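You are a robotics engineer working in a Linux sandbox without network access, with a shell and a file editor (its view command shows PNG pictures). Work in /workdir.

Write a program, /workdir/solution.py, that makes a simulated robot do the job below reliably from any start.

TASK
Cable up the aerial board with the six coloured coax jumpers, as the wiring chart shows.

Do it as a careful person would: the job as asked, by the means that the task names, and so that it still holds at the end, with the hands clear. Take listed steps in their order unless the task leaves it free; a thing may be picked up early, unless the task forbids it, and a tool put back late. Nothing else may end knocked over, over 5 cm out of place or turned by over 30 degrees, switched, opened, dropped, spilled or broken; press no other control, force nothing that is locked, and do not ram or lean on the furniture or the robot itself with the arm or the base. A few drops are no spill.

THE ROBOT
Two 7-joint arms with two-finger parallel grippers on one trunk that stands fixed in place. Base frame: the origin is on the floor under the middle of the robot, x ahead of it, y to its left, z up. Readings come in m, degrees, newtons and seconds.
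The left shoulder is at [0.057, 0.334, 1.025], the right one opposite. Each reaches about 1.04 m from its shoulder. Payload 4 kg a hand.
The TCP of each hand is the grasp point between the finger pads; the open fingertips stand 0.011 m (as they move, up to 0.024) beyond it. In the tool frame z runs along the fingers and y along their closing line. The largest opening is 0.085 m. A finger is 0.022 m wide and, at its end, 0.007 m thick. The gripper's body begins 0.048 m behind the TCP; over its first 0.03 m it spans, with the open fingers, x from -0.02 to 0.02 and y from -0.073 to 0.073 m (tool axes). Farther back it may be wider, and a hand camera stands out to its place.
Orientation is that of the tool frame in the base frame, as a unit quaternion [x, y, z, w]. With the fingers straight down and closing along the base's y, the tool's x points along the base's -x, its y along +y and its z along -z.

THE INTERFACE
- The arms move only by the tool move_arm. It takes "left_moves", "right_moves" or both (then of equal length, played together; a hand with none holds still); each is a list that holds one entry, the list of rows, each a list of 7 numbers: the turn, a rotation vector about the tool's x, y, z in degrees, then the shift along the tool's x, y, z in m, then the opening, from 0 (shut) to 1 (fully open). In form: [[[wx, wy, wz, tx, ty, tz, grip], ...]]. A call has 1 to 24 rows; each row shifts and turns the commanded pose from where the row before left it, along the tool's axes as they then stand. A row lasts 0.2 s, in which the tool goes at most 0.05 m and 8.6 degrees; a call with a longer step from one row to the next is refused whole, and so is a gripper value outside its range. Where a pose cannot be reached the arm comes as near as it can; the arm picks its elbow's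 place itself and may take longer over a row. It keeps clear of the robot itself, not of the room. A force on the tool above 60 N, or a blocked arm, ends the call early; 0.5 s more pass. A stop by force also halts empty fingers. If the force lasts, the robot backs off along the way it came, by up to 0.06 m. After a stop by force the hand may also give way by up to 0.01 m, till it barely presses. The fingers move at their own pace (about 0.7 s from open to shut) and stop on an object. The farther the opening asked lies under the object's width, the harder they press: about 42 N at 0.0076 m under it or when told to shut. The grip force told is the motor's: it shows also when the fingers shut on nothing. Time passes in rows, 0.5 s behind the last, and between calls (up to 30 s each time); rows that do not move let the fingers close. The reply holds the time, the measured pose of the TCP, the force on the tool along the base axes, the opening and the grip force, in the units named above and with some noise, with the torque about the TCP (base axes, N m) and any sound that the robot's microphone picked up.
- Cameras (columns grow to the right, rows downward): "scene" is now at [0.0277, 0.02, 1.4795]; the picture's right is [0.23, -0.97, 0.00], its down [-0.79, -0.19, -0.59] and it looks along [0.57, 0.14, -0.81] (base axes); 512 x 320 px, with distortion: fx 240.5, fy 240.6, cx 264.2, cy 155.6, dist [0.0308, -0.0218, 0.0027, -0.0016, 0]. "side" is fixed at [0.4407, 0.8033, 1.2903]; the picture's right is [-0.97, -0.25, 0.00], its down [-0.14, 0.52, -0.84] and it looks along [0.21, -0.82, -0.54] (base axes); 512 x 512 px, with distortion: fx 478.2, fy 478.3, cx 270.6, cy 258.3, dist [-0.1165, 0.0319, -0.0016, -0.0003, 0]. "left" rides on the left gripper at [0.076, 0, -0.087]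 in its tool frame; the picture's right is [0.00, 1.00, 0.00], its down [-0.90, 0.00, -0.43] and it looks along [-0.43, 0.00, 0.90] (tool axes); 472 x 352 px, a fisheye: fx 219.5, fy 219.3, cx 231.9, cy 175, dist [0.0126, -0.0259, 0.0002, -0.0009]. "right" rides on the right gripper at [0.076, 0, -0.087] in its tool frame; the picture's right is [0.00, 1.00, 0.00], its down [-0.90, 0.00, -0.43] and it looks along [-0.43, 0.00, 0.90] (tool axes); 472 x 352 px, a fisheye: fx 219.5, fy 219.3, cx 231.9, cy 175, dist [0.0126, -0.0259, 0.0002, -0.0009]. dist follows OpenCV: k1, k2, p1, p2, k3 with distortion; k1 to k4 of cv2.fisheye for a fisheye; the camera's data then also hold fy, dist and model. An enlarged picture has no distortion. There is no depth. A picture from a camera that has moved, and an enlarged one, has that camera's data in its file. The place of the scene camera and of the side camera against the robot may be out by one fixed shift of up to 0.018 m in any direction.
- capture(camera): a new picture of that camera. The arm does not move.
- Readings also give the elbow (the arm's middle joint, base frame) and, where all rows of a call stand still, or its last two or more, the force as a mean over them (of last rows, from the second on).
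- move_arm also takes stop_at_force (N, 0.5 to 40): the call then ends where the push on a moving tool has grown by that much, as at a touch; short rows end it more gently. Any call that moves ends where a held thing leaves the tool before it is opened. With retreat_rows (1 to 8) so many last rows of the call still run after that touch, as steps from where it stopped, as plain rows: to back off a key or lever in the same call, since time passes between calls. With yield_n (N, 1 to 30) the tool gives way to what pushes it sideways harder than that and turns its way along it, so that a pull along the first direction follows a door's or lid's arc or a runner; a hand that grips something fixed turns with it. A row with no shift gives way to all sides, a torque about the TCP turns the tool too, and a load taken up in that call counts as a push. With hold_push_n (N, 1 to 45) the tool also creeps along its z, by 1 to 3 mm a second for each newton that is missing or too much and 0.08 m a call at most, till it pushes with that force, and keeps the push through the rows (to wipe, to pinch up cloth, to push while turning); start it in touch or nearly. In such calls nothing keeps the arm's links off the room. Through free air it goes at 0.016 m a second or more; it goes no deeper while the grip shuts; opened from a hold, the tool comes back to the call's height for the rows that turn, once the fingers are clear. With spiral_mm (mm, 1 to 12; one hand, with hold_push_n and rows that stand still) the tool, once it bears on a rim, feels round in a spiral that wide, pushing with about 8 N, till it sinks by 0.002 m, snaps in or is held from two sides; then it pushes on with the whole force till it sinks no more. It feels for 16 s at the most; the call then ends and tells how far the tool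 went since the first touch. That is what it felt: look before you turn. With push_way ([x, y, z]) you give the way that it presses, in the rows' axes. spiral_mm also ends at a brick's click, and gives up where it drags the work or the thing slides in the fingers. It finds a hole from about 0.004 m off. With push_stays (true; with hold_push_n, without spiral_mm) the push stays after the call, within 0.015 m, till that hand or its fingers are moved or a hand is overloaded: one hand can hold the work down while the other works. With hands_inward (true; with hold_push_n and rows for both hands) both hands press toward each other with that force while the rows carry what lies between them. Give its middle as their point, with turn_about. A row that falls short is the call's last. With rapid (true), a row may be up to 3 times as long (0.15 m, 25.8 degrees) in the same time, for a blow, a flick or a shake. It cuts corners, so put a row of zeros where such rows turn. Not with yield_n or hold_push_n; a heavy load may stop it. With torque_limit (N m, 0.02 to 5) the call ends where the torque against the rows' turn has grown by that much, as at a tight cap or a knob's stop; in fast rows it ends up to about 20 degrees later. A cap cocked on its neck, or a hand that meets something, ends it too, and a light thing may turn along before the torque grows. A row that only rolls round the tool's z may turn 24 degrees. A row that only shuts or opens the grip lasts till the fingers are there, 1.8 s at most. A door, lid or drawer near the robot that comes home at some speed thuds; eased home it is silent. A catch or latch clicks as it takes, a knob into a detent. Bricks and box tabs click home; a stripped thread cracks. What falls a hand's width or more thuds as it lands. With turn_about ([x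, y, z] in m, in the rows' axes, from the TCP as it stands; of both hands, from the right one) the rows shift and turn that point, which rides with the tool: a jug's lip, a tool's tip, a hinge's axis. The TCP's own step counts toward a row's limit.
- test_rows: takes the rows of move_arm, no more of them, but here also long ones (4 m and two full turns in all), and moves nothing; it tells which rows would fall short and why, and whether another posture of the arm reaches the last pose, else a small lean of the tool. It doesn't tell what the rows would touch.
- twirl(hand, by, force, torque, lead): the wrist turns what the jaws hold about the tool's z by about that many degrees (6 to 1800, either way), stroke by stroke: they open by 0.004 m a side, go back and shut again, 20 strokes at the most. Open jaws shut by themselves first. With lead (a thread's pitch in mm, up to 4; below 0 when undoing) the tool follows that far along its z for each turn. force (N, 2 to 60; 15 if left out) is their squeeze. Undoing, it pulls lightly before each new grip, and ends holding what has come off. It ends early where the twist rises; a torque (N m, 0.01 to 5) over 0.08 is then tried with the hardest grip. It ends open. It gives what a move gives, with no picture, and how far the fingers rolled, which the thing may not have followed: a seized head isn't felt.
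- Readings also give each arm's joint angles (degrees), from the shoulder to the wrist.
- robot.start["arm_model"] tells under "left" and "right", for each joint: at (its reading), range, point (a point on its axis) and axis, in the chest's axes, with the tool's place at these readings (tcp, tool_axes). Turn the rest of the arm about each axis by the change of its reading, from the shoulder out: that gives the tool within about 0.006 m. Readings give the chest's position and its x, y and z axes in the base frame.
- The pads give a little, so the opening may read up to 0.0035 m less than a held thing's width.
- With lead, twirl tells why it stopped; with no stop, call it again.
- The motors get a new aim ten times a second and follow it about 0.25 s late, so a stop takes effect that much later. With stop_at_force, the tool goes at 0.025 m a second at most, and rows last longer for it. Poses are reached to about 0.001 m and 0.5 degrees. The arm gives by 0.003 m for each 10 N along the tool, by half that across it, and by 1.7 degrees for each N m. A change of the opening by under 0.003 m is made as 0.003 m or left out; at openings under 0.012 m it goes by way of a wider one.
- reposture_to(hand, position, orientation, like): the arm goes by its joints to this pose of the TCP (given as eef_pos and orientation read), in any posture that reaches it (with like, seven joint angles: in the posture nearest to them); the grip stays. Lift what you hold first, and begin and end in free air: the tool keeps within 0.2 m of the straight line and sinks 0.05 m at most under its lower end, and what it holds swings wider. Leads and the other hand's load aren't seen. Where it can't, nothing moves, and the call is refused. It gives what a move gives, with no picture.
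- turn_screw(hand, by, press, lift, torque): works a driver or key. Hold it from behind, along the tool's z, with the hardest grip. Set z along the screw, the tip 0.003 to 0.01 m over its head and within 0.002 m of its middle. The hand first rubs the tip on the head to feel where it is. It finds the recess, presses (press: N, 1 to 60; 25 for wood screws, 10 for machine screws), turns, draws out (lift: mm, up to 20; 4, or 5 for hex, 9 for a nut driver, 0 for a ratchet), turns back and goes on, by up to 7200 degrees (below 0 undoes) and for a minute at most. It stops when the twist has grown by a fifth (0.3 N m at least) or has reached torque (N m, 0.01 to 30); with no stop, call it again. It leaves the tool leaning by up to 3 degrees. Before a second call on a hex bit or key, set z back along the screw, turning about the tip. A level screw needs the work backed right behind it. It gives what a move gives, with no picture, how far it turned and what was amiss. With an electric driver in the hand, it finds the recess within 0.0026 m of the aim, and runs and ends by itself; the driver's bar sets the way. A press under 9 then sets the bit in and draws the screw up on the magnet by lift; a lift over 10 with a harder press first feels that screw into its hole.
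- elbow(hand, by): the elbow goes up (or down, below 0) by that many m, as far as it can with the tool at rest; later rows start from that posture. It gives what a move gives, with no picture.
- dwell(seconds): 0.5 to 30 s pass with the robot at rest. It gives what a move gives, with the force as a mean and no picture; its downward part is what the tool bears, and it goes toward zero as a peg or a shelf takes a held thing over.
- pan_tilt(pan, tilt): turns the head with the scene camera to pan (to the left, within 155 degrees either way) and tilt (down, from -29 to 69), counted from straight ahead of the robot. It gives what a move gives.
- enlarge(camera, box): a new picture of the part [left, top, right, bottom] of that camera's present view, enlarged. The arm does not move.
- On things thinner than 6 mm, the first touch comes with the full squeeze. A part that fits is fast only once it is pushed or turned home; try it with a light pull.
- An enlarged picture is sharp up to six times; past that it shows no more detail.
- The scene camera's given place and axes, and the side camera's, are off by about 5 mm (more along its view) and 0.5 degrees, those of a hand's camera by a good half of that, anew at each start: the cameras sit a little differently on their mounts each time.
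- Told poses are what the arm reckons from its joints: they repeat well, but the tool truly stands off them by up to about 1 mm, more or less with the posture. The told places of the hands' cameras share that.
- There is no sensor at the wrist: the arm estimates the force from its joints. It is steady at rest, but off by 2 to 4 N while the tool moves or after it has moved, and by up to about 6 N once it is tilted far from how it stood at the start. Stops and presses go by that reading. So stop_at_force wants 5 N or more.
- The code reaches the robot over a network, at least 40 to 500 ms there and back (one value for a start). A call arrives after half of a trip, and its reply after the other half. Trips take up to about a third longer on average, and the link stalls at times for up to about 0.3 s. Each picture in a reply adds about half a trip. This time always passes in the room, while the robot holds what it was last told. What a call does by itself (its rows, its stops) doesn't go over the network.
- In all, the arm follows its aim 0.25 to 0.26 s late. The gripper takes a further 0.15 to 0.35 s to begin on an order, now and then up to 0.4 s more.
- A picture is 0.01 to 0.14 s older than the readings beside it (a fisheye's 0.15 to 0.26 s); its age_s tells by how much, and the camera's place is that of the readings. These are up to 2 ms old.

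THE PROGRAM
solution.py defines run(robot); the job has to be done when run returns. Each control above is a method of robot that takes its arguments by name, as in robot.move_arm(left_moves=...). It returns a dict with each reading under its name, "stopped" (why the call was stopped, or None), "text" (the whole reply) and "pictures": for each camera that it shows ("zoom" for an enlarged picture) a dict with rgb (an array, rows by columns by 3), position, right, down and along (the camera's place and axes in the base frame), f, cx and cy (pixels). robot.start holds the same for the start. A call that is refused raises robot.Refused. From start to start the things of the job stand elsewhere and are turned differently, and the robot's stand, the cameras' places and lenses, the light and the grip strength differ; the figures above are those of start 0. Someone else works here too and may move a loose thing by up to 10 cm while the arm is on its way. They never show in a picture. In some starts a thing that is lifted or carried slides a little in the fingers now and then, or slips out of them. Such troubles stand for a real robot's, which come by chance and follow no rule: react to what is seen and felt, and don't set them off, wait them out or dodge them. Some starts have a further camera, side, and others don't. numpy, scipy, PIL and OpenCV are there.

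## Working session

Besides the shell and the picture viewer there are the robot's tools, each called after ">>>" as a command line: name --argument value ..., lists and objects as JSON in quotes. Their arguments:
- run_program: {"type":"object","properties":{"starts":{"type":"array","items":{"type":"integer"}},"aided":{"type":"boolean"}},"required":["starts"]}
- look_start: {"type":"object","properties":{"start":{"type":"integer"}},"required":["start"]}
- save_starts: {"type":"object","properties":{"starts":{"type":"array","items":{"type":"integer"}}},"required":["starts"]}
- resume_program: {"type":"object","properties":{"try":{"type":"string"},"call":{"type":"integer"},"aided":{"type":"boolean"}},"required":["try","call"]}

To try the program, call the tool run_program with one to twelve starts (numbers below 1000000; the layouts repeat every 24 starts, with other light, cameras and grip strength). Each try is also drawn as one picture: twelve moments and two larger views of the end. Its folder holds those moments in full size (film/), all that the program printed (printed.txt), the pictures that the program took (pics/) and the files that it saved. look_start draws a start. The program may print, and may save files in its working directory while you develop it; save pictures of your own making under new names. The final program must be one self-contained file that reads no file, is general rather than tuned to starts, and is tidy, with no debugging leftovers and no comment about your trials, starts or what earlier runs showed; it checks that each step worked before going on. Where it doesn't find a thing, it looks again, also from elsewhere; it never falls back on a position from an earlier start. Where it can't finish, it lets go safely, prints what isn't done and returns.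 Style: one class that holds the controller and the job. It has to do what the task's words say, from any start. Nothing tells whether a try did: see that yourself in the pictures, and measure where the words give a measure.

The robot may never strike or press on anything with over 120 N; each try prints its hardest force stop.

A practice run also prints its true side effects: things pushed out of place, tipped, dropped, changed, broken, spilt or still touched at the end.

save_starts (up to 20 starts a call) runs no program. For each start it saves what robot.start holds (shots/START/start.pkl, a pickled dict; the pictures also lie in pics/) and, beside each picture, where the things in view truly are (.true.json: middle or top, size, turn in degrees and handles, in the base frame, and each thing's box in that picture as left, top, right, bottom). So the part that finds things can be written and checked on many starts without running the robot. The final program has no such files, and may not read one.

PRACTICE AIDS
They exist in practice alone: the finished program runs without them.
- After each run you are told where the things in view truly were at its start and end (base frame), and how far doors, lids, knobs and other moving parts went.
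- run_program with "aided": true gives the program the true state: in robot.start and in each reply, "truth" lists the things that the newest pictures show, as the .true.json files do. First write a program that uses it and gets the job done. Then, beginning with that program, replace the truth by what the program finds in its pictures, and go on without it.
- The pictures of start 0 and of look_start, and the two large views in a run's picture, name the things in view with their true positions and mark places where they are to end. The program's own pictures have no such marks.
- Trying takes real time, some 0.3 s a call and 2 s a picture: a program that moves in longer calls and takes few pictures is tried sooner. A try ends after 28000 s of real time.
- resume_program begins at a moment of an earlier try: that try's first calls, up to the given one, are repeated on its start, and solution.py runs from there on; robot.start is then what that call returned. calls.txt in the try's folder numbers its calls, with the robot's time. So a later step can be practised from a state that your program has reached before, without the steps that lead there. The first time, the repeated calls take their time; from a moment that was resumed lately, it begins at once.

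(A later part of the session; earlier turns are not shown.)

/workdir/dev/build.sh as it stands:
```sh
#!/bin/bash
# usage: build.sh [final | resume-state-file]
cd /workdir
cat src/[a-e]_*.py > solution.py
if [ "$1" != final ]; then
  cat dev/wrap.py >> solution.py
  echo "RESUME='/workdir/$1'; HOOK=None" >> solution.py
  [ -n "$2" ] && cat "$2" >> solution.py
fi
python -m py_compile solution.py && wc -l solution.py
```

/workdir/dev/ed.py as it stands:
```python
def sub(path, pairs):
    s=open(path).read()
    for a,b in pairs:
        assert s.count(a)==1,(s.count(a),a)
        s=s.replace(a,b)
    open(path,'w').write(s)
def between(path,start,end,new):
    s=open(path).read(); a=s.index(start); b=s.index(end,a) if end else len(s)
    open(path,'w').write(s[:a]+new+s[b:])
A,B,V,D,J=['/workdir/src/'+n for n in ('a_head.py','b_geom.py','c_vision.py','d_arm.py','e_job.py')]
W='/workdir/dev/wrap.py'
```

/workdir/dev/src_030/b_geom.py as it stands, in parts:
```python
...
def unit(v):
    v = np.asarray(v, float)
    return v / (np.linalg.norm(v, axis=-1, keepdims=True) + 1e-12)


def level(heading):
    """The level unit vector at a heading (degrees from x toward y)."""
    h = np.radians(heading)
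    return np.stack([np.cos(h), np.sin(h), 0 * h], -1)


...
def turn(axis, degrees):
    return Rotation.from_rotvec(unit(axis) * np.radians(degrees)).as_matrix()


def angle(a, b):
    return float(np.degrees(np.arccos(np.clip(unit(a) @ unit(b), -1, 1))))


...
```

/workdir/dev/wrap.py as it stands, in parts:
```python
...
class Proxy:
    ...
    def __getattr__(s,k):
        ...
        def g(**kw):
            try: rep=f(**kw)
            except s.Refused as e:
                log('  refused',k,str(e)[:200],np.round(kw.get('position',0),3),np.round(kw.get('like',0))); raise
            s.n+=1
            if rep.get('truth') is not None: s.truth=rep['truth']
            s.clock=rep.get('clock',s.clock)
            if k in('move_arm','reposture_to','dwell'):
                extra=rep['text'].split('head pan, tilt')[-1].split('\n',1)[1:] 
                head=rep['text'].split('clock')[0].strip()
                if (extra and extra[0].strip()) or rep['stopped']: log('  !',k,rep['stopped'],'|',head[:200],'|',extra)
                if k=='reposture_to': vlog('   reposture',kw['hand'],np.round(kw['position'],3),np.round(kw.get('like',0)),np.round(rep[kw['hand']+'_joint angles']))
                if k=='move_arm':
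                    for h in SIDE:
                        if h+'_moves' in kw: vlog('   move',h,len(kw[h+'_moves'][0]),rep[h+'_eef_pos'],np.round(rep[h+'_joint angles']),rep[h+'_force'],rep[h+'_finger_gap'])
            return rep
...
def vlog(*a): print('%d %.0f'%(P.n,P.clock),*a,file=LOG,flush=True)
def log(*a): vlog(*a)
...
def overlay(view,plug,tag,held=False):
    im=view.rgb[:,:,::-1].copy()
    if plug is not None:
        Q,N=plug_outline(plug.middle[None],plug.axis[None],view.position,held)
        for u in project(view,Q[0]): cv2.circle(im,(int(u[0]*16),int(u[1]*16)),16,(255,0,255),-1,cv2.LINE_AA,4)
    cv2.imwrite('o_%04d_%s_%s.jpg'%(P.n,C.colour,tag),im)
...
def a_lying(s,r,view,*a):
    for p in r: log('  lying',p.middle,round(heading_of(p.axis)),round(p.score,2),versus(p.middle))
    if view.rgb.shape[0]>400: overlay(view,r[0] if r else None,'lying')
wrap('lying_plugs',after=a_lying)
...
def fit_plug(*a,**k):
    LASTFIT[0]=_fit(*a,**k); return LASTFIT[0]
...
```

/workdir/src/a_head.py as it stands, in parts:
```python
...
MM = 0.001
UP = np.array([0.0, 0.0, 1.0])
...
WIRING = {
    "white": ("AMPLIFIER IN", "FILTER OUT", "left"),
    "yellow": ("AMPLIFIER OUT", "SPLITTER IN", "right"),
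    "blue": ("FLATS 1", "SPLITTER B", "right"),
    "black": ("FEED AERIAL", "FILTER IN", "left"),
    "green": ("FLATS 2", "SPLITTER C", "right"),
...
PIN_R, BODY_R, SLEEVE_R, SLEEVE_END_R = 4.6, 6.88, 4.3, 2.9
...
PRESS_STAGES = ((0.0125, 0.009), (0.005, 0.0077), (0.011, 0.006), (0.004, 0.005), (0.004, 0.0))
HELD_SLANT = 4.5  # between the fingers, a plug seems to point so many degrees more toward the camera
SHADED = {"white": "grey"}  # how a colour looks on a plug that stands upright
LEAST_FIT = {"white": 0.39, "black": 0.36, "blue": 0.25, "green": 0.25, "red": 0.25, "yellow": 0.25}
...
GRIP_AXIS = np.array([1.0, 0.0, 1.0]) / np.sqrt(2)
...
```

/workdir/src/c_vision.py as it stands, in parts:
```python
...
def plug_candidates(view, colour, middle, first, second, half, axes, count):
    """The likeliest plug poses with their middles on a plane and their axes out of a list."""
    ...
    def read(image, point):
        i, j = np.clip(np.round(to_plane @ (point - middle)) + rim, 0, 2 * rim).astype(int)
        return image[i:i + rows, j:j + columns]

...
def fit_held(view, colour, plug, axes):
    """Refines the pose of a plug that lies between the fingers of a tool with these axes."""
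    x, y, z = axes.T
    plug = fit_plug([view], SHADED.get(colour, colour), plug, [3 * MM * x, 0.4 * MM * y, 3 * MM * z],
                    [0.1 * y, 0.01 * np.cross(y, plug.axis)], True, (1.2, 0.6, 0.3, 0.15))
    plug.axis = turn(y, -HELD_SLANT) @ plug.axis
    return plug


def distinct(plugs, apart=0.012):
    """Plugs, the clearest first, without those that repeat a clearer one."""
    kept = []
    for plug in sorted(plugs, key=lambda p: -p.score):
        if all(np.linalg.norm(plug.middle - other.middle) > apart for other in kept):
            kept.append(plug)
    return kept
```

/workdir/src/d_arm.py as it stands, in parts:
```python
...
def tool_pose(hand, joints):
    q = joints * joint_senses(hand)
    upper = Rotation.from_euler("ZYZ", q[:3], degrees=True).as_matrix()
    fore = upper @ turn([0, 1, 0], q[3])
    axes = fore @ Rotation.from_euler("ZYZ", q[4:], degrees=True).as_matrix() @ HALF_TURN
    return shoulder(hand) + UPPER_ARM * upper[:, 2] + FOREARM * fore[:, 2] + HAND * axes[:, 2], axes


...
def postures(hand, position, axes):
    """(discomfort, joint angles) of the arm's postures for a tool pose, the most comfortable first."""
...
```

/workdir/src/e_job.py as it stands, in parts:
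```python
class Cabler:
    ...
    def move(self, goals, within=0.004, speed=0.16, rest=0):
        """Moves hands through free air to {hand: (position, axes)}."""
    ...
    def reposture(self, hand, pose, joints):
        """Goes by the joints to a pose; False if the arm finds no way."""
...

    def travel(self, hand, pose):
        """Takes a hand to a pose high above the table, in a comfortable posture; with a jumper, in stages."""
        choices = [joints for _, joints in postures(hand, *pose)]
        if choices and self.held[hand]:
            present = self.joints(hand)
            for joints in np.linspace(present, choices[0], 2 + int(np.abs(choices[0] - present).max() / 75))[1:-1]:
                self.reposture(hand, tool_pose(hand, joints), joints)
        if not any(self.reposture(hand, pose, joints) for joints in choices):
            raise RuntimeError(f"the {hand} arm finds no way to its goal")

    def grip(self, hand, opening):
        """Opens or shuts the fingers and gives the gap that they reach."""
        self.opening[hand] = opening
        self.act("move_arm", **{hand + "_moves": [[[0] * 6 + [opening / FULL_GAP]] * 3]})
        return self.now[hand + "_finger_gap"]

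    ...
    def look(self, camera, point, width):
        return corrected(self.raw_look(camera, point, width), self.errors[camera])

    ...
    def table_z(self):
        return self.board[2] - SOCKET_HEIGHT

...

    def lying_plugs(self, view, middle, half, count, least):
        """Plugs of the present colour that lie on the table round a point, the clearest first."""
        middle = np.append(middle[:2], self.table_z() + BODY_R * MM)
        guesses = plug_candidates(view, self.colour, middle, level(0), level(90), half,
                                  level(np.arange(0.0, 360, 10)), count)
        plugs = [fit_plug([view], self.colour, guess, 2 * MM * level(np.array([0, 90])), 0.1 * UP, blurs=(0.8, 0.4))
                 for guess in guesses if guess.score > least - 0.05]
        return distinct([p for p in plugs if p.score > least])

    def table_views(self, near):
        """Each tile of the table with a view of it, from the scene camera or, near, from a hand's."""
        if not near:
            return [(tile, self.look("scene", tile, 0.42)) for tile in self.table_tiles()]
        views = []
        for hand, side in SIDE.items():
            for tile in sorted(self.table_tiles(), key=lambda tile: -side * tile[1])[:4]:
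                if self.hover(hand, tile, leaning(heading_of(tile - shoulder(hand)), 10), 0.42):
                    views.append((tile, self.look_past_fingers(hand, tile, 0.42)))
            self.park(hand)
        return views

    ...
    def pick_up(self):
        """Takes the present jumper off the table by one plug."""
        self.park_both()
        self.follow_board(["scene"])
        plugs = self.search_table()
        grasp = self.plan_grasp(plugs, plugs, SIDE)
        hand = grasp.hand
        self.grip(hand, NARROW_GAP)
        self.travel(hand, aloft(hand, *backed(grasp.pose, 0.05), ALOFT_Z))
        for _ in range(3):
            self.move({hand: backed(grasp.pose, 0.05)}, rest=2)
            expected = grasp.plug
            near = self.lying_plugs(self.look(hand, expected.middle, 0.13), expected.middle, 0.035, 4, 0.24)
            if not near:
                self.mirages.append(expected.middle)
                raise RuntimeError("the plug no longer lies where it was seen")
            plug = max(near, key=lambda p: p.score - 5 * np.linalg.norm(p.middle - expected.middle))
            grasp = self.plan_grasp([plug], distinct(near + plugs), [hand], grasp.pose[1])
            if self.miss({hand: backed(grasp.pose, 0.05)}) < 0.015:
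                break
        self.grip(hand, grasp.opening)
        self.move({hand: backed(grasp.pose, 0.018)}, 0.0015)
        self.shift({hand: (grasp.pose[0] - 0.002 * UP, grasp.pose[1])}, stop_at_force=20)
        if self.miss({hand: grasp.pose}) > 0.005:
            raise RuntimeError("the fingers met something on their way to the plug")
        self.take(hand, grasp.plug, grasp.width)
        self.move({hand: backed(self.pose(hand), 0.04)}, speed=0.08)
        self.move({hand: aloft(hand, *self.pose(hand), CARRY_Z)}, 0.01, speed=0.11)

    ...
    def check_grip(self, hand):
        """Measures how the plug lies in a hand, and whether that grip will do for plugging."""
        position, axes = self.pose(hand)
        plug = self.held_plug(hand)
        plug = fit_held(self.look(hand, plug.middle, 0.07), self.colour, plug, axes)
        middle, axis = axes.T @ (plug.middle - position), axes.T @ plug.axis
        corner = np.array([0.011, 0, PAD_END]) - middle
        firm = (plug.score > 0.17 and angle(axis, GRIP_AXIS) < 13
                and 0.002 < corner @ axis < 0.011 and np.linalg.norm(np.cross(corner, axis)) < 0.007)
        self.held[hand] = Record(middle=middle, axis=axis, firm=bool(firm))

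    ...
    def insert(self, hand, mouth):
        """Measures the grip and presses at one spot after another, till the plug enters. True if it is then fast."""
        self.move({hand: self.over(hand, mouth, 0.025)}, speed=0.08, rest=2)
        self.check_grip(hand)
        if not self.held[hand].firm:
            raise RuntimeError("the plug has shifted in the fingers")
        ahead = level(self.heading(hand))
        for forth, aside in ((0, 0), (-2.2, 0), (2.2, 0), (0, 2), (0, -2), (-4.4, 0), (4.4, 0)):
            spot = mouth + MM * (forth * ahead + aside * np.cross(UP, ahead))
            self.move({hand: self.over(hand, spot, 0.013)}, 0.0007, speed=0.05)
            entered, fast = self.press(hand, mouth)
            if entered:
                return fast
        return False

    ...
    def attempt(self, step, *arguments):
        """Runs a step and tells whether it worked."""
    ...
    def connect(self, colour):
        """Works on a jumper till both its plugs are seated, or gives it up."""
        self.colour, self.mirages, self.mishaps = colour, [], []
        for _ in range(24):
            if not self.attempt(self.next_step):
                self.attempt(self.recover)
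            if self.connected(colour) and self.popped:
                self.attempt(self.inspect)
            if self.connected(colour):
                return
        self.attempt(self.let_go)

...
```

View /workdir/v/m.png

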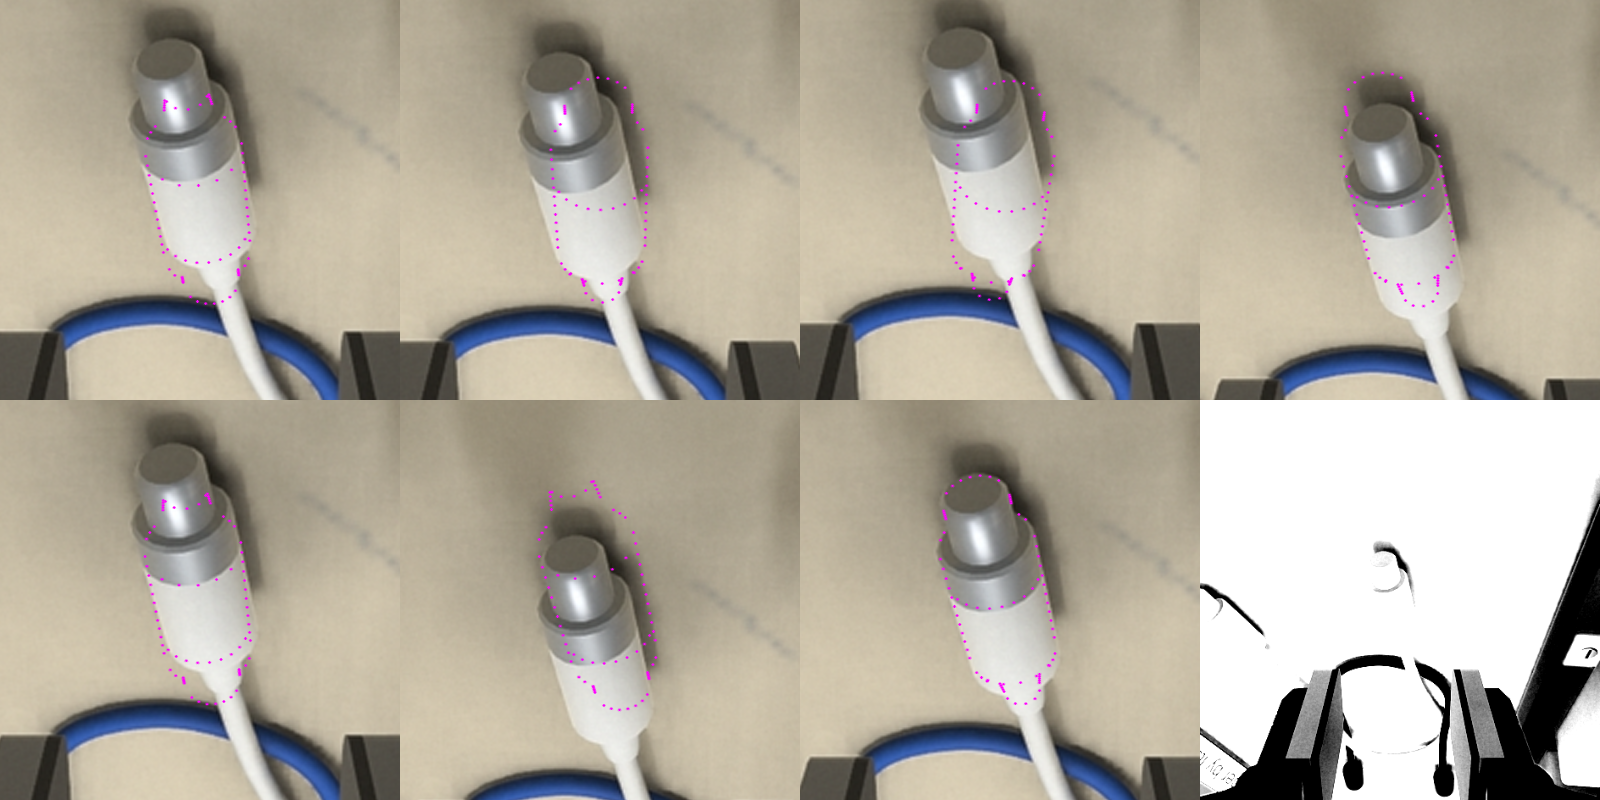

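```bash
cd /workdir; cat > /tmp/e4.py <<'EOF'
exec(open('/workdir/dev/ed.py').read())
between(J,'    def travel','    def grip','''    def travel(self, hand, pose):
        """Takes a hand to a pose high above the table, in a comfortable posture; with a jumper, in stages."""
        choices = [joints for _, joints in postures(hand, *pose)]
        if not choices:
            raise RuntimeError(f"the {hand} arm cannot reach its goal")
        if not self.held[hand] and any(self.reposture(hand, pose, joints) for joints in choices[:6]):
            return
        present = self.joints(hand)
        for joints in np.linspace(present, choices[0], 2 + int(np.abs(choices[0] - present).max() / 75))[1:]:
            if not self.reposture(hand, tool_pose(hand, joints), joints):
                self.move({hand: tool_pose(hand, joints)}, 0.02, speed=0.1)

''')
between(J,'    def lying_plugs','    def table_views','''    def lying_plugs(self, view, middle, half, count, least, expected=()):
        """Plugs of the present colour that lie on the table round a point, or where they are expected."""
        middle = np.append(middle[:2], self.table_z() + BODY_R * MM)
        guesses = plug_candidates(view, self.colour, middle, level(0), level(90), half,
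                                  level(np.arange(0.0, 360, 10)), count)
        plugs = [fit_plug([view], self.colour, guess, 2 * MM * level(np.array([0, 90])), 0.1 * UP, blurs=(0.8, 0.4))
                 for guess in [*expected, *(guess for guess in guesses if guess.score > least - 0.05)]]
        return [plug for plug in plugs if plug.score > least]

''')
sub(J,[('''            near = self.lying_plugs(self.look(hand, expected.middle, 0.13), expected.middle, 0.035, 4, 0.24)
''','''            near = self.lying_plugs(self.look(hand, expected.middle, 0.13), expected.middle, 0.035, 4, 0.24, [expected])
'''),
('''            plug = max(near, key=lambda p: p.score - 5 * np.linalg.norm(p.middle - expected.middle))
''','''            plug = max(near, key=lambda p: p.score + 0.05 * p.axis @ expected.axis
                       - 5 * np.linalg.norm(p.middle - expected.middle))
'''),
('''((0, 0), (-2.2, 0), (2.2, 0), (0, 2), (0, -2), (-4.4, 0), (4.4, 0))''','''((0, 0), (-1.8, 0), (1.8, 0), (0, 1.6), (0, -1.6), (-3.6, 0), (3.6, 0))'''),
('''        firm = (plug.score > 0.17 and angle(axis, GRIP_AXIS) < 13
                and 0.002 < corner @ axis < 0.011 and np.linalg.norm(np.cross(corner, axis)) < 0.007)
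''','''        firm = (plug.score > 0.17 and angle(axis, GRIP_AXIS) < 13 and min(corner[0], corner[2]) > -0.001
                and 0.002 < corner @ axis < 0.011 and np.linalg.norm(np.cross(corner, axis)) < 0.007)
'''),
('''        for _ in range(24):
            if not self.attempt(self.next_step):
                self.attempt(self.recover)
''','''        failures = 0
        for _ in range(24):
            failures = 0 if self.attempt(self.next_step) else failures + 1
            if failures:
                self.attempt(self.recover)
            if failures % 3 == 2 and sum(map(bool, self.held.values())) == 1:
                self.attempt(self.let_go)
'''),
])
sub(V,[('''    plug.axis = turn(y, -HELD_SLANT) @ plug.axis
''','''    plug.middle += HELD_DEPTH * unit(plug.middle - view.position)
    plug.axis = turn(y, -HELD_SLANT) @ plug.axis
''')])
sub(A,[('''HELD_SLANT = 4.5  # between the fingers, a plug seems to point so many degrees more toward the camera
''','''# Between the fingers, a plug seems so much nearer to the camera, and to point so many degrees more toward it.
HELD_DEPTH, HELD_SLANT = 1.5 * MM, 4.5
''')])
sub(W,[("    for p in r: log('  lying'","    for p in distinct(r): log('  lying'"),("overlay(view,r[0] if r else None,'lying')","overlay(view,distinct(r)[0] if r else None,'lying')"),
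("log('  refused',k,str(e)[:200]","vlog('   reposture refused',k,str(e)[:200]")])
EOF
python /tmp/e4.py; sed -n '/def let_go/,/def attempt/p' src/e_job.py
```

```text
    def let_go(self):
        """Leaves a held jumper hanging from its seated plug, or else lays it on the table beside the board."""
        self.feel_grips()
        if all(self.held.values()):
            self.hand_over(min(SIDE, key=lambda hand: self.held_plug(hand).middle[2]))
        for hand, side in SIDE.items():
            if self.held[hand] and WIRING[self.colour][0] not in self.seated:
                self.park(OTHER[hand])
                spot = socket_places(self.board).mean(0) + 0.245 * level(self.board[3] + 90 * side)
                axes = leaning(-90 * side, 10)
                self.travel(hand, (np.append(spot[:2] + [0.08, 0], CARRY_Z), axes))
                self.move({hand: (np.append(spot[:2], self.table_z() + 0.06), axes)}, 0.01, speed=0.1)
            self.held[hand] = None
            self.grip(hand, NARROW_GAP)
        self.raise_hands()

    def attempt(self, step, *arguments):
```

```bash
cd /workdir; cat > /tmp/e5.py <<'EOF'
exec(open('/workdir/dev/ed.py').read())
sub(J,[('''            if failures % 3 == 2 and sum(map(bool, self.held.values())) == 1:
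''','''            if failures % 3 == 2 and not all(self.held.values()) and self.seated.isdisjoint(WIRING[colour]):
'''),])
EOF
python /tmp/e5.py; dev/build.sh
```

```text
1513 solution.py
```

>>> run_program --starts '[1,8,2,10]' --aided true

```text
start 1: the program ran to its end; ended at 1134 s after 706 calls; force stops 0; side effects: white jumper a is still touched; black jumper is still touched; yellow jumper is still touched; picture: runs/033_start1/film.png
truly, at the start (base frame, m): black coax jumper middle [0.514, 0.254, 0.743]; black coax plug middle [0.596, 0.289, 0.747], turned 97.0 degrees; black coax plug middle [0.603, 0.241, 0.747], turned -82.0 degrees; white coax jumper middle [0.812, -0.012, 0.745]; white coax plug middle [0.864, -0.087, 0.747], turned 18.0 degrees; white coax plug middle [0.796, -0.105, 0.747], turned 23.0 degrees; yellow coax jumper middle [0.923, 0.279, 0.743]; yellow coax plug middle [0.85, 0.228, 0.747], turned -73.0 degrees; yellow coax plug middle [0.834, 0.273, 0.747], turned -73.0 degrees; red coax jumper middle [0.472, -0.243, 0.74]; red coax plug middle [0.557, -0.267, 0.747], turned 59.0 degrees; red coax plug middle [0.532, -0.309, 0.747], turned 59.0 degrees; blue coax jumper middle [0.806, -0.007, 0.745]; blue coax plug middle [0.78, 0.08, 0.748], turned -132.0 degrees; blue coax plug middle [0.841, 0.079, 0.747], turned 173.0 degrees; green coax jumper middle [0.727, -0.324, 0.743]
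truly, at the end (base frame, m): black coax jumper middle [0.613, 0.072, 1.128]; black coax plug middle [0.631, 0.104, 1.069], turned -179.0 degrees; black coax plug middle [0.614, 0.08, 1.029], turned 174.0 degrees; white coax jumper middle [0.611, 0.025, 1.107]; white coax plug middle [0.625, 0.067, 1.164], turned 144.0 degrees; white coax plug middle [0.618, 0.033, 0.967], turned 141.0 degrees; yellow coax jumper middle [0.62, 0.057, 1.12]; yellow coax plug middle [0.638, 0.038, 1.077], turned 95.0 degrees; yellow coax plug middle [0.606, 0.055, 1.01], turned -73.0 degrees; red coax jumper middle [0.659, -0.086, 0.882]; red coax plug middle [0.629, -0.031, 0.803], turned 178.0 degrees; red coax plug middle [0.678, -0.149, 0.803], turned -101.0 degrees; blue coax jumper middle [0.669, -0.101, 0.786]; blue coax plug middle [0.635, -0.052, 0.789], turned -113.0 degrees; blue coax plug middle [0.678, -0.013, 0.77], turned 138.0 degrees; green coax jumper middle [0.652, -0.149, 0.842]
TROUBLE call 261 blue jumper: a hand fell short of its goal
TROUBLE call 277 blue jumper: a hand fell short of its goal
TROUBLE call 283 blue jumper: the left arm cannot reach its goal
TROUBLE call 294 blue jumper: a hand fell short of its goal
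TROUBLE call 310 blue jumper: a hand fell short of its goal
TROUBLE call 692 white jumper: move_arm was stopped: stopped in row 10 (left hand): the arm was blocked; the commanded pose is now the measured one
TROUBLE call 705 white jumper: the hanging plug was lost from sight
end: calls 706 clock 1131.7 seated 6

start 8: the program ran to its end; ended at 944 s after 617 calls; force stops 0; side effects: none; picture: runs/033_start8/film.png
truly, at the start (base frame, m): black coax jumper middle [0.597, 0.279, 0.743]; black coax plug middle [0.682, 0.307, 0.747], turned -64.0 degrees; black coax plug middle [0.684, 0.259, 0.747], turned 90.0 degrees; white coax jumper middle [0.839, -0.008, 0.745]; white coax plug middle [0.87, -0.093, 0.747], turned -173.0 degrees; white coax plug middle [0.824, -0.094, 0.747], turned -175.0 degrees; yellow coax jumper middle [0.861, 0.293, 0.743]; yellow coax plug middle [0.789, 0.24, 0.747], turned -71.0 degrees; yellow coax plug middle [0.772, 0.285, 0.747], turned -71.0 degrees; red coax jumper middle [0.569, -0.253, 0.743]; red coax plug middle [0.656, -0.233, 0.747], turned -91.0 degrees; red coax plug middle [0.654, -0.281, 0.747], turned -92.0 degrees; blue coax jumper middle [0.841, 0.042, 0.745]; blue coax plug middle [0.791, 0.118, 0.747], turned 17.0 degrees; blue coax plug middle [0.849, 0.132, 0.747], turned 10.0 degrees; green coax jumper middle [0.914, -0.244, 0.743]
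truly, at the end (base frame, m): black coax jumper middle [0.627, 0.158, 0.882]; black coax plug middle [0.667, 0.139, 0.803], turned 141.0 degrees; black coax plug middle [0.587, 0.132, 0.803], turned 143.0 degrees; white coax jumper middle [0.635, 0.039, 0.867]; white coax plug middle [0.673, 0.068, 0.803], turned 119.0 degrees; white coax plug middle [0.593, 0.081, 0.803], turned 166.0 degrees; yellow coax jumper middle [0.639, 0.032, 0.875]; yellow coax plug middle [0.6, -0.001, 0.803], turned -140.0 degrees; yellow coax plug middle [0.679, 0.008, 0.803], turned -121.0 degrees; red coax jumper middle [0.65, -0.106, 0.884]; red coax plug middle [0.605, -0.055, 0.803], turned -135.0 degrees; red coax plug middle [0.692, -0.146, 0.803], turned -126.0 degrees; blue coax jumper middle [0.634, -0.044, 0.838]; blue coax plug middle [0.608, -0.101, 0.803], turned -136.0 degrees; blue coax plug middle [0.684, -0.059, 0.803], turned -136.0 degrees; green coax jumper middle [0.656, -0.105, 0.878]
end: calls 616 clock 944.3 seated 12

start 2: the program ran to its end; ended at 918 s after 586 calls; force stops 0; side effects: none; picture: runs/033_start2/film.png
truly, at the start (base frame, m): black coax jumper middle [0.492, 0.266, 0.743]; black coax plug middle [0.567, 0.314, 0.747], turned -74.0 degrees; black coax plug middle [0.581, 0.269, 0.747], turned -73.0 degrees; white coax jumper middle [0.832, -0.043, 0.748]; white coax plug middle [0.875, -0.108, 0.747], turned -170.0 degrees; white coax plug middle [0.827, -0.116, 0.747], turned -171.0 degrees; yellow coax jumper middle [0.845, 0.3, 0.743]; yellow coax plug middle [0.783, 0.236, 0.747], turned -62.0 degrees; yellow coax plug middle [0.759, 0.278, 0.747], turned -62.0 degrees; red coax jumper middle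 [0.533, -0.289, 0.743]; red coax plug middle [0.622, -0.281, 0.747], turned -98.0 degrees; red coax plug middle [0.614, -0.328, 0.747], turned -99.0 degrees; blue coax jumper middle [0.79, -0.058, 0.744]; blue coax plug middle [0.779, 0.031, 0.747], turned -8.0 degrees; blue coax plug middle [0.827, 0.023, 0.747], turned -130.0 degrees; green coax jumper middle [0.798, -0.293, 0.743]
truly, at the end (base frame, m): black coax jumper middle [0.637, 0.087, 0.879]; black coax plug middle [0.594, 0.112, 0.803], turned 31.0 degrees; black coax plug middle [0.673, 0.11, 0.803], turned -147.0 degrees; white coax jumper middle [0.649, 0.05, 0.874]; white coax plug middle [0.593, 0.06, 0.803], turned -70.0 degrees; white coax plug middle [0.671, 0.038, 0.803], turned -84.0 degrees; yellow coax jumper middle [0.633, 0.008, 0.873]; yellow coax plug middle [0.59, -0.022, 0.803], turned -150.0 degrees; yellow coax plug middle [0.67, -0.022, 0.803], turned -122.0 degrees; red coax jumper middle [0.652, -0.104, 0.86]; red coax plug middle [0.666, -0.178, 0.803], turned 162.0 degrees; red coax plug middle [0.589, -0.076, 0.803], turned -41.0 degrees; blue coax jumper middle [0.622, -0.066, 0.855]; blue coax plug middle [0.668, -0.09, 0.803], turned 114.0 degrees; blue coax plug middle [0.588, -0.122, 0.803], turned -2.0 degrees; green coax jumper middle [0.64, -0.186, 0.839]
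TROUBLE call 531 red jumper: the plug has shifted in the fingers
end: calls 586 clock 918.2 seated 12

start 10: the program ran to its end; ended at 1050 s after 559 calls; force stops 0; side effects: none; picture: runs/033_start10/film.png
truly, at the start (base frame, m): black coax jumper middle [0.598, 0.364, 0.743]; black coax plug middle [0.686, 0.377, 0.747], turned -73.0 degrees; black coax plug middle [0.68, 0.329, 0.747], turned 81.0 degrees; white coax jumper middle [0.836, 0.048, 0.745]; white coax plug middle [0.84, -0.042, 0.748], turned 29.0 degrees; white coax plug middle [0.794, -0.03, 0.747], turned -12.0 degrees; yellow coax jumper middle [0.833, 0.328, 0.743]; yellow coax plug middle [0.745, 0.316, 0.747], turned -100.0 degrees; yellow coax plug middle [0.752, 0.364, 0.747], turned -100.0 degrees; red coax jumper middle [0.522, -0.209, 0.743]; red coax plug middle [0.592, -0.152, 0.747], turned -65.0 degrees; red coax plug middle [0.611, -0.196, 0.747], turned -66.0 degrees; blue coax jumper middle [0.871, 0.08, 0.745]; blue coax plug middle [0.863, 0.169, 0.748], turned -140.0 degrees; blue coax plug middle [0.909, 0.16, 0.747], turned 170.0 degrees; green coax jumper middle [0.879, -0.232, 0.743]
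truly, at the end (base frame, m): black coax jumper middle [0.645, 0.189, 0.872]; black coax plug middle [0.603, 0.221, 0.803], turned 34.0 degrees; black coax plug middle [0.682, 0.219, 0.803], turned -150.0 degrees; white coax jumper middle [0.643, 0.126, 0.827]; white coax plug middle [0.602, 0.169, 0.803], turned 130.0 degrees; white coax plug middle [0.68, 0.147, 0.803], turned -147.0 degrees; yellow coax jumper middle [0.643, 0.119, 0.87]; yellow coax plug middle [0.6, 0.087, 0.803], turned -148.0 degrees; yellow coax plug middle [0.679, 0.087, 0.803], turned -130.0 degrees; red coax jumper middle [0.638, -0.024, 0.883]; red coax plug middle [0.599, 0.033, 0.803], turned -138.0 degrees; red coax plug middle [0.675, -0.068, 0.803], turned -132.0 degrees; blue coax jumper middle [0.628, 0.042, 0.847]; blue coax plug middle [0.677, 0.019, 0.803], turned 94.0 degrees; blue coax plug middle [0.597, -0.013, 0.803], turned 27.0 degrees; green coax jumper middle [0.628, -0.005, 0.852]
end: calls 559 clock 1049.8 seated 12
```

```bash
cd /workdir; cat > dev/L <<'EOF'
#!/bin/bash
# L run from to [width]
awk -v a=${2:-0} -v b=${3:-99999} '$1>=a && $1<=b' /workdir/runs/$1/log.txt | grep -v "   move\|reposture\|lying\|plan_take\|nudge\|probe\|heard: snap" | cut -c1-${4:-150}
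EOF
chmod +x dev/L; dev/L 033_start1 218 345 190; awk '$1>=255 && $1<=262' runs/033_start1/log.txt | cut -c1-200
```

```text
223 358   grasp right 3.5 [0.8353 0.0676 0.7658] z [ 0.3137  0.6367 -0.7044] y [ 0.9285 -0.3611  0.0872] x [0.1989 0.6814 0.7044] D 0.710 open 28 14
227 375   grasp right 3.5 [0.8357 0.0689 0.7658] z [ 0.3211  0.633  -0.7044] y [ 0.9242 -0.3718  0.0872] x [0.2068 0.679  0.7044] D 0.709 open 28 14
231 382   took right 0.014 [-6.  -0.  22.5]
233 387 == step blue {'left': None, 'right': False} 4
233 387 take_hanging left
241 406   hanging [0.6101 0.0057 0.9709] [ 0.1666  0.0299 -0.9856] 10 [0.53 0.53] err [-0.9  0.7  0.9] tilt 10 1.5s
244 410   hanging [0.6103 0.0055 0.9708] [ 0.1582  0.0383 -0.9867] 9 [0.62 0.56] err [-0.7  0.5  0.8] tilt 10 1.1s
246 414   follow [-0.  -0.1 -0.5] 0.63 terr [ 0.1  0.3 -0.8] tilt 10
247 416   took left 0.0136 [ 4.8 -0.  19.9]
248 416   held left [ 4.8 -0.3 20.7] ang 48.4 True score 0.42 tilt 9 terr [-0.1  0.3 -0.2] tilt 9
248 416 == step blue {'left': True, 'right': False} 4
248 416 hand_over right
253 425 == step blue {'left': True, 'right': None} 4
253 425 take_hanging right
258 429   hanging [ 0.6066 -0.0101  0.9976] [-0.2292 -0.4135 -0.8812] 28 [0.63 0.59] err [-0.4 -0.1  0.6] tilt 28 1.5s
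261 436 TROUBLE call 261 blue jumper: a hand fell short of its goal
262 436   truth [(array([0.598, 0.033, 1.157]), 13), (array([ 0.609, -0.016,  0.998]), 29)]
266 442 == step blue {'left': True, 'right': None} 4
266 442 take_hanging right
274 457   hanging [ 0.6092 -0.0109  0.9954] [-0.2357 -0.4184 -0.8772] 29 [0.55 0.52] err [-0.8  0.1  0.4] tilt 29 1.4s
277 465 TROUBLE call 277 blue jumper: a hand fell short of its goal
278 465   truth [(array([0.601, 0.033, 1.154]), 13), (array([ 0.613, -0.017,  0.995]), 29)]
282 470 let_go
283 474 TROUBLE call 283 blue jumper: the left arm cannot reach its goal
284 474   truth [(array([0.601, 0.033, 1.154]), 13), (array([ 0.613, -0.017,  0.995]), 29)]
284 474 == step blue {'left': True, 'right': None} 4
284 474 take_hanging right
291 486   hanging [ 0.607  -0.0141  0.9945] [-0.2431 -0.4258 -0.8715] 29 [0.56 0.55] err [ 0.  -0.1  0.5] tilt 30 1.5s
294 494 TROUBLE call 294 blue jumper: a hand fell short of its goal
295 494   truth [(array([0.602, 0.029, 1.155]), 13), (array([ 0.614, -0.019,  0.996]), 29)]
299 499 == step blue {'left': True, 'right': None} 4
299 499 take_hanging right
307 515   hanging [ 0.6085 -0.0119  0.9947] [-0.2385 -0.4146 -0.8782] 29 [0.58 0.57] err [-0.5  0.1  0.7] tilt 29 1.4s
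310 522 TROUBLE call 310 blue jumper: a hand fell short of its goal
311 522   truth [(array([0.601, 0.032, 1.155]), 13), (array([ 0.613, -0.017,  0.995]), 29)]
315 528 == step blue {'left': True, 'right': None} 4
315 528 take_hanging right
323 543   hanging [ 0.6083 -0.011   0.9945] [-0.2363 -0.4149 -0.8786] 29 [0.57 0.58] err [-0.7 -0.   0.5] tilt 29 1.4s
327 551   hanging [ 0.6083 -0.0107  0.9947] [-0.2505 -0.4129 -0.8756] 29 [0.59 0.39] err [-0.7  0.3  0.7] tilt 29 1.1s
330 554   hanging [ 0.6089 -0.011   0.9944] [-0.2482 -0.4159 -0.8749] 29 [0.59 0.47] err [-0.1  0.   0.4] tilt 29 1.1s
332 558   follow [ 0.5 -0.1 -0.9] 0.44 terr [ 1.9  0.5 -0.8] tilt 28
333 560   took right 0.0136 [ 5.8 -0.  21.5]
334 560   held right [ 4.6 -0.1 29.4] ang 34.1 False score 0.34 tilt 5 terr [-0.4 -0.2  1.2] tilt 11
334 560 == step blue {'left': True, 'right': False} 4
334 560 hand_over right
337 567 == step blue {'left': True, 'right': None} 4
337 567 take_hanging right
342 570   hanging [ 0.6003 -0.0082  0.9907] [-0.2897 -0.3902 -0.874 ] 29 [0.59 0.6 ] err [0.3 0.8 0.7] tilt 28 1.4s
255 428    reposture right [ 0.595 -0.137  1.047] [-10.  28. -13.  87. -44.  60. -84.] [-10.  28. -12.  87. -44.  61. -84.]
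256 429    move right 3 [0.5989, -0.1267, 1.0483] [ -9.  29. -13.  86. -44.  61. -85.] [-0.4, -1.5, 1.0] 0.0604
258 429   hanging [ 0.6066 -0.0101  0.9976] [-0.2292 -0.4135 -0.8812] 28 [0.63 0.59] err [-0.4 -0.1  0.6] tilt 28 1.5s
258 429    plan_take 21.1 lean 34 head 111
258 429    plan_take 28.6 lean 36 head 116
258 429    plan_take 12.2 lean 40 head 108
258 429    plan_take 8.9 lean 51 head 113
258 429    plan_take 7.1 lean 51 head 93
259 435    move left 13 [0.5936, 0.0403, 1.1782] [  -3.   70. -140.   64.   95.  109.  175.] [1.7, 0.4, 0.9] 0.0136
260 436    move left 3 [0.5932, 0.0399, 1.1785] [  -3.   69. -140.   64.   95.  109.  175.] [1.8, 0.3, 0.9] 0.0136
261 436    move left 3 [0.5933, 0.0399, 1.1784] [  -3.   69. -140.   64.   95.  109.  175.] [1.7, 0.3, 1.0] 0.0136
261 436 TROUBLE call 261 blue jumper: a hand fell short of its goal
262 436   truth [(array([0.598, 0.033, 1.157]), 13), (array([ 0.609, -0.016,  0.998]), 29)]
```

View /workdir/runs/033_start1/film.png

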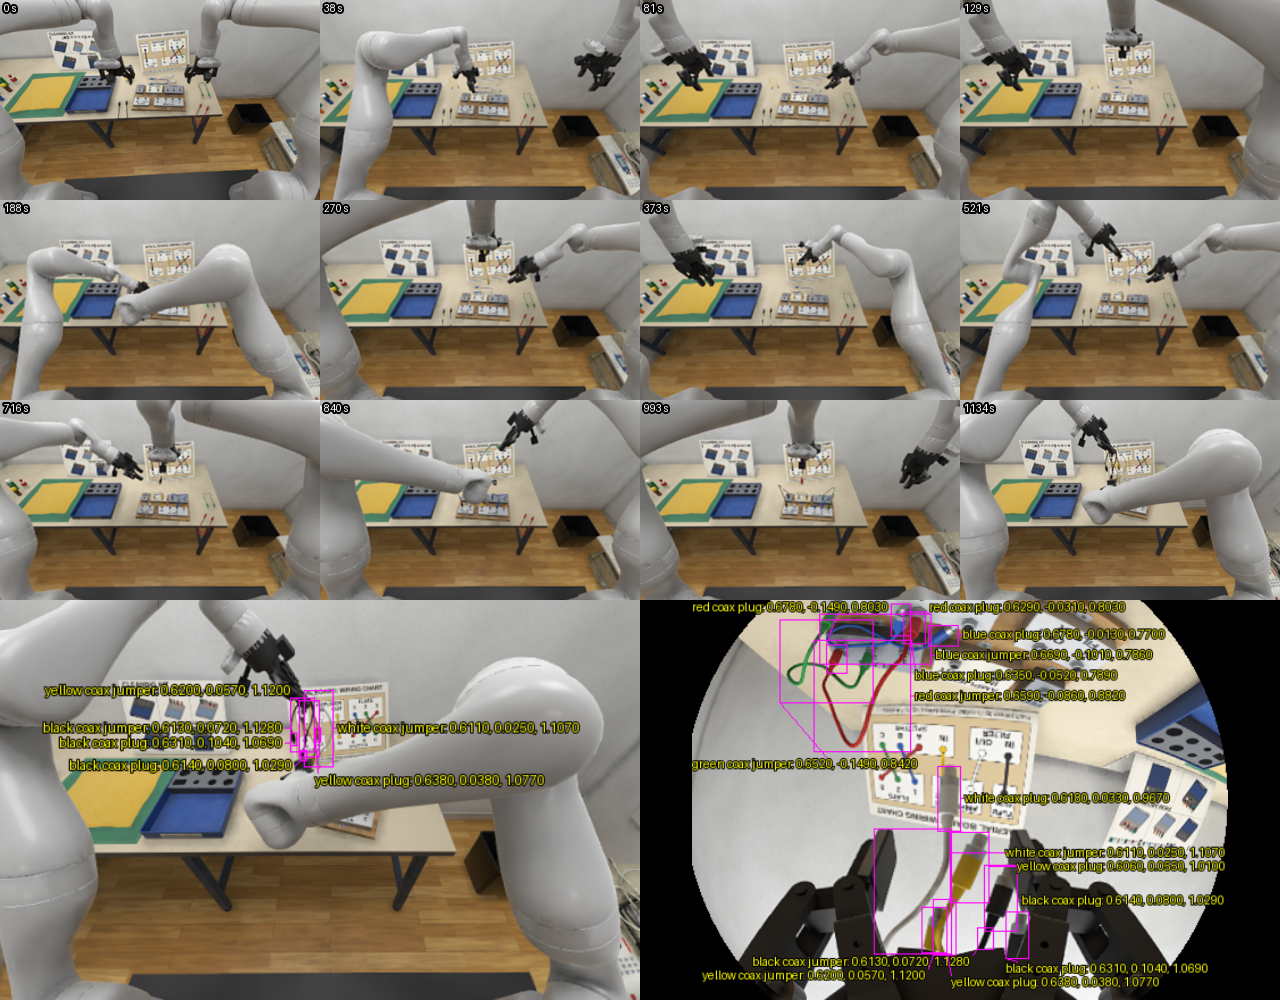

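```bash
cd /workdir; dev/L 033_start1 342 706 140 | grep -v "hanging \[\|follow \[" 
```

```text
349 583   took right 0.0136 [ 4.7  0.  20.4]
350 583   held right [ 5.1  0.9 20.2] ang 50.3 True score 0.58 tilt 21 terr [ 0.4  0.6 -0.6] tilt 21
350 583 == step blue {'left': True, 'right': True} 4
350 583 carry_to_board
353 590 plug_in right FLATS 1
357 593   held right [ 5.1  0.6 20. ] ang 49.5 True score 0.61 tilt 1 terr [ 0.3  0.6 -0.8] tilt 1
364 602   pressed (True, True)
368 607   seated FLATS 1 right BA [ 0.6695 -0.0471  0.7903] true (array([ 0.67 , -0.047,  0.803]), 1)
368 607 == step blue {'left': True, 'right': None} 5
368 607 plug_in left SPLITTER B
372 610   held left [ 3.6  0.1 24. ] ang 49.0 True score 0.44 tilt 0 terr [-1.8  0.5  3.1] tilt 1
376 616   pressed (False, False)
382 623   pressed (False, False)
389 630   pressed (True, True)
393 636   seated SPLITTER B left BA [ 0.5882 -0.0752  0.7903] true (array([ 0.588, -0.075,  0.803]), 2)
393 636 == step black {'left': None, 'right': None} 6
393 636 pick_up
398 647   top 0.84 [0. 0. 0. 0.]
404 647   grasp left 0.1 [0.5913 0.2886 0.7655] z [ 0.1551  0.0202 -0.9877] y [ 0.1289 -0.9917 -0.    ] x [0.9795 0.1273 0.1564] D 0.488 ope
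408 663   grasp left 0.1 [0.5897 0.2878 0.7655] z [ 0.155   0.0209 -0.9877] y [ 0.1339 -0.991  -0.    ] x [0.9788 0.1322 0.1564] D 0.487 ope
412 670   took left 0.014 [ 2.9 -0.  18.6]
414 675 == step black {'left': False, 'right': None} 6
414 675 take_hanging right
427 704   took right 0.0136 [ 4.3  0.  19.7]
428 704   held right [ 4.4  1.3 19.1] ang 46.7 True score 0.65 tilt 7 terr [-0.2  0.5 -1. ] tilt 6
428 704 == step black {'left': False, 'right': True} 6
428 704 hand_over left
433 713 == step black {'left': None, 'right': True} 6
433 713 take_hanging left
444 727   took left 0.014 [ 4.5  0.  19.7]
445 727   held left [ 4.1 -0.7 19. ] ang 51.0 True score 0.56 tilt 12 terr [-0.1  0.2 -1. ] tilt 13
445 727 == step black {'left': True, 'right': True} 6
445 727 carry_to_board
448 734 plug_in left FEED AERIAL
452 737   held left [ 3.7 -0.8 19.1] ang 50.3 True score 0.62 tilt 1 terr [ 1.1 -0.5 -0.6] tilt 1
459 746   pressed (True, True)
463 751   seated FEED AERIAL left BA [0.6843 0.1524 0.7903] true (array([0.684, 0.152, 0.803]), 1)
463 751 == step black {'left': None, 'right': True} 7
463 751 plug_in right FILTER IN
467 755   held right [ 4.4  0.9 19.2] ang 45.8 True score 0.56 tilt 1 terr [-0.1  0.3 -1.1] tilt 2
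474 764   pressed (True, True)
478 769   seated FILTER IN right BA [0.6055 0.1582 0.7903] true (array([0.606, 0.158, 0.803]), 2)
478 769 == step green {'left': None, 'right': None} 8
478 769 pick_up
483 781   top 0.80 [0. 0. 0. 0.]
489 781   grasp right 1.0 [ 0.6396 -0.3018  0.7655] z [ 0.1564  0.0023 -0.9877] y [-0.0149  0.9999 -0.    ] x [-0.9876 -0.0147 -0.1564] D 0.
493 794   grasp right 1.0 [ 0.6393 -0.3013  0.7655] z [ 0.1564  0.0039 -0.9877] y [-0.0249  0.9997 -0.    ] x [-0.9874 -0.0246 -0.1564] D 0.
497 801   took right 0.014 [ 1.4 -0.  19.4]
499 807 == step green {'left': None, 'right': False} 8
499 807 take_hanging left
514 846   took left 0.0136 [ 4.6 -0.  19.8]
515 846   held left [ 4.3  0.  21.9] ang 47.9 True score 0.45 tilt 6 
515 846 == step green {'left': True, 'right': False} 8
515 846 hand_over right
520 856 == step green {'left': True, 'right': None} 8
520 856 take_hanging right
531 871   took right 0.0136 [ 4.2  0.  19.9]
532 871   held right [ 5.   0.8 19.1] ang 50.0 True score 0.58 tilt 5 
532 871 == step green {'left': True, 'right': True} 8
532 871 carry_to_board
535 878 plug_in right FLATS 2
539 881   held right [ 5.1  0.8 19.6] ang 50.3 True score 0.61 tilt 0 
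546 890   pressed (True, True)
550 894   seated FLATS 2 right BA [ 0.6663 -0.091   0.7903] true None
550 894 == step green {'left': True, 'right': None} 9
550 894 plug_in left SPLITTER C
553 898   ! move_arm None |  | ['heard: pop']
554 898   top 0.40 [-0.004 -0.03   0.     0.   ]
555 898   top 0.47 [-0.006 -0.032  0.     0.   ]
556 898   top 0.36 [-0.003 -0.034  0.     0.   ]
560 904   held left [ 5.4 -0.3 20.8] ang 51.5 True score 0.43 tilt 4 
567 912   pressed (True, True)
571 917   seated SPLITTER C left BA [ 0.5785 -0.1527  0.7903] true None
571 917 inspect
575 926   top 0.77 [0.002 0.002 0.    0.   ]
598 957 == step red {'left': None, 'right': None} 5
598 957 pick_up
599 957   top 0.77 [0.002 0.002 0.    0.   ]
605 957   grasp left 0.0 [ 0.5488 -0.2629  0.7663] z [ 0.2648 -0.1593 -0.9511] y [-0.5155 -0.8569 -0.    ] x [ 0.815  -0.4902  0.309 ] D 0.6
609 970   grasp left 0.1 [ 0.5483 -0.2633  0.7663] z [ 0.2658 -0.1576 -0.9511] y [-0.5101 -0.8601 -0.    ] x [ 0.818  -0.4852  0.309 ] D 0.6
613 977   took left 0.0136 [ 2.1 -0.  19.9]
615 982 == step red {'left': False, 'right': None} 5
615 982 take_hanging right
629 1009   took right 0.0136 [ 5.   0.  20.5]
630 1009   held right [ 6.   0.9 21.2] ang 45.8 True score 0.56 tilt 2 terr [0.1 0.  0.5] tilt 1
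630 1009 == step red {'left': False, 'right': True} 5
630 1009 hand_over left
635 1019 == step red {'left': None, 'right': True} 5
635 1019 take_hanging left
646 1034   took left 0.0136 [ 4.5  0.  20.2]
647 1034   held left [ 4.6 -0.  20.8] ang 49.0 True score 0.54 tilt 13 terr [ 0.2  0.7 -0.3] tilt 14
647 1034 == step red {'left': True, 'right': True} 5
647 1034 carry_to_board
650 1041 plug_in right FLATS 3
654 1044   held right [ 5.9  0.6 20.6] ang 48.1 True score 0.41 tilt 2 terr [-0.1  0.4 -0.5] tilt 3
661 1052   pressed (True, True)
665 1057   seated FLATS 3 right BA [ 0.6567 -0.1665  0.7903] true (array([ 0.659, -0.165,  0.803]), 1)
665 1057 == step red {'left': True, 'right': None} 6
665 1057 plug_in left SPLITTER A
669 1061   held left [ 4.   0.1 20.9] ang 49.1 True score 0.48 tilt 0 terr [-0.   0.5 -0.6] tilt 2
674 1068   pressed (True, True)
678 1072   seated SPLITTER A left BA [ 0.5853 -0.0609  0.7903] true (array([ 0.588, -0.06 ,  0.803]), 2)
678 1072 == step white {'left': None, 'right': None} 7
678 1072 unplug left AMPLIFIER IN
688 1101   took left 0.0136 [ 4.6  0.  20.1]
689 1105   ! move_arm None |  | ['heard: pop']
690 1105   held left [11.1 -0.7 19.5] ang 10.5 False score 0.28 tilt 34 terr [5.8 0.  0.5] tilt 1
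692 1108   ! move_arm stopped in row 10 (left hand): the arm was blocked; the commanded pose is now the measured one |  | ['stops so far: 1\
692 1108 TROUBLE call 692 white jumper: move_arm was stopped: stopped in row 10 (left hand): the arm was blocked; the commanded pose is now 
693 1108   truth [(array([0.659, 0.052, 0.908]), 8), (array([0.587, 0.082, 0.821]), 5)]
694 1110   ! dwell None |  | ['stops so far: 1']
695 1110   ! move_arm None |  | ['heard: pop\nstops so far: 1']
696 1114   ! move_arm None |  | ['heard: pop, pop, pop, pop, pop\nstops so far: 1']
696 1114 == step white {'left': False, 'right': None} 6
696 1114 take_hanging right
698 1117   ! move_arm None |  | ['stops so far: 1']
700 1127   ! move_arm None |  | ['stops so far: 1']
703 1132   ! move_arm None |  | ['stops so far: 1']
705 1132   hanging None [(array([0.625, 0.067, 1.164]), 9), (array([0.618, 0.033, 0.967]), 15)]
705 1132 TROUBLE call 705 white jumper: the hanging plug was lost from sight
706 1132   truth [(array([0.625, 0.067, 1.164]), 9), (array([0.618, 0.033, 0.967]), 15)]
706 1132 end: calls 706 clock 1131.7 seated 6
```

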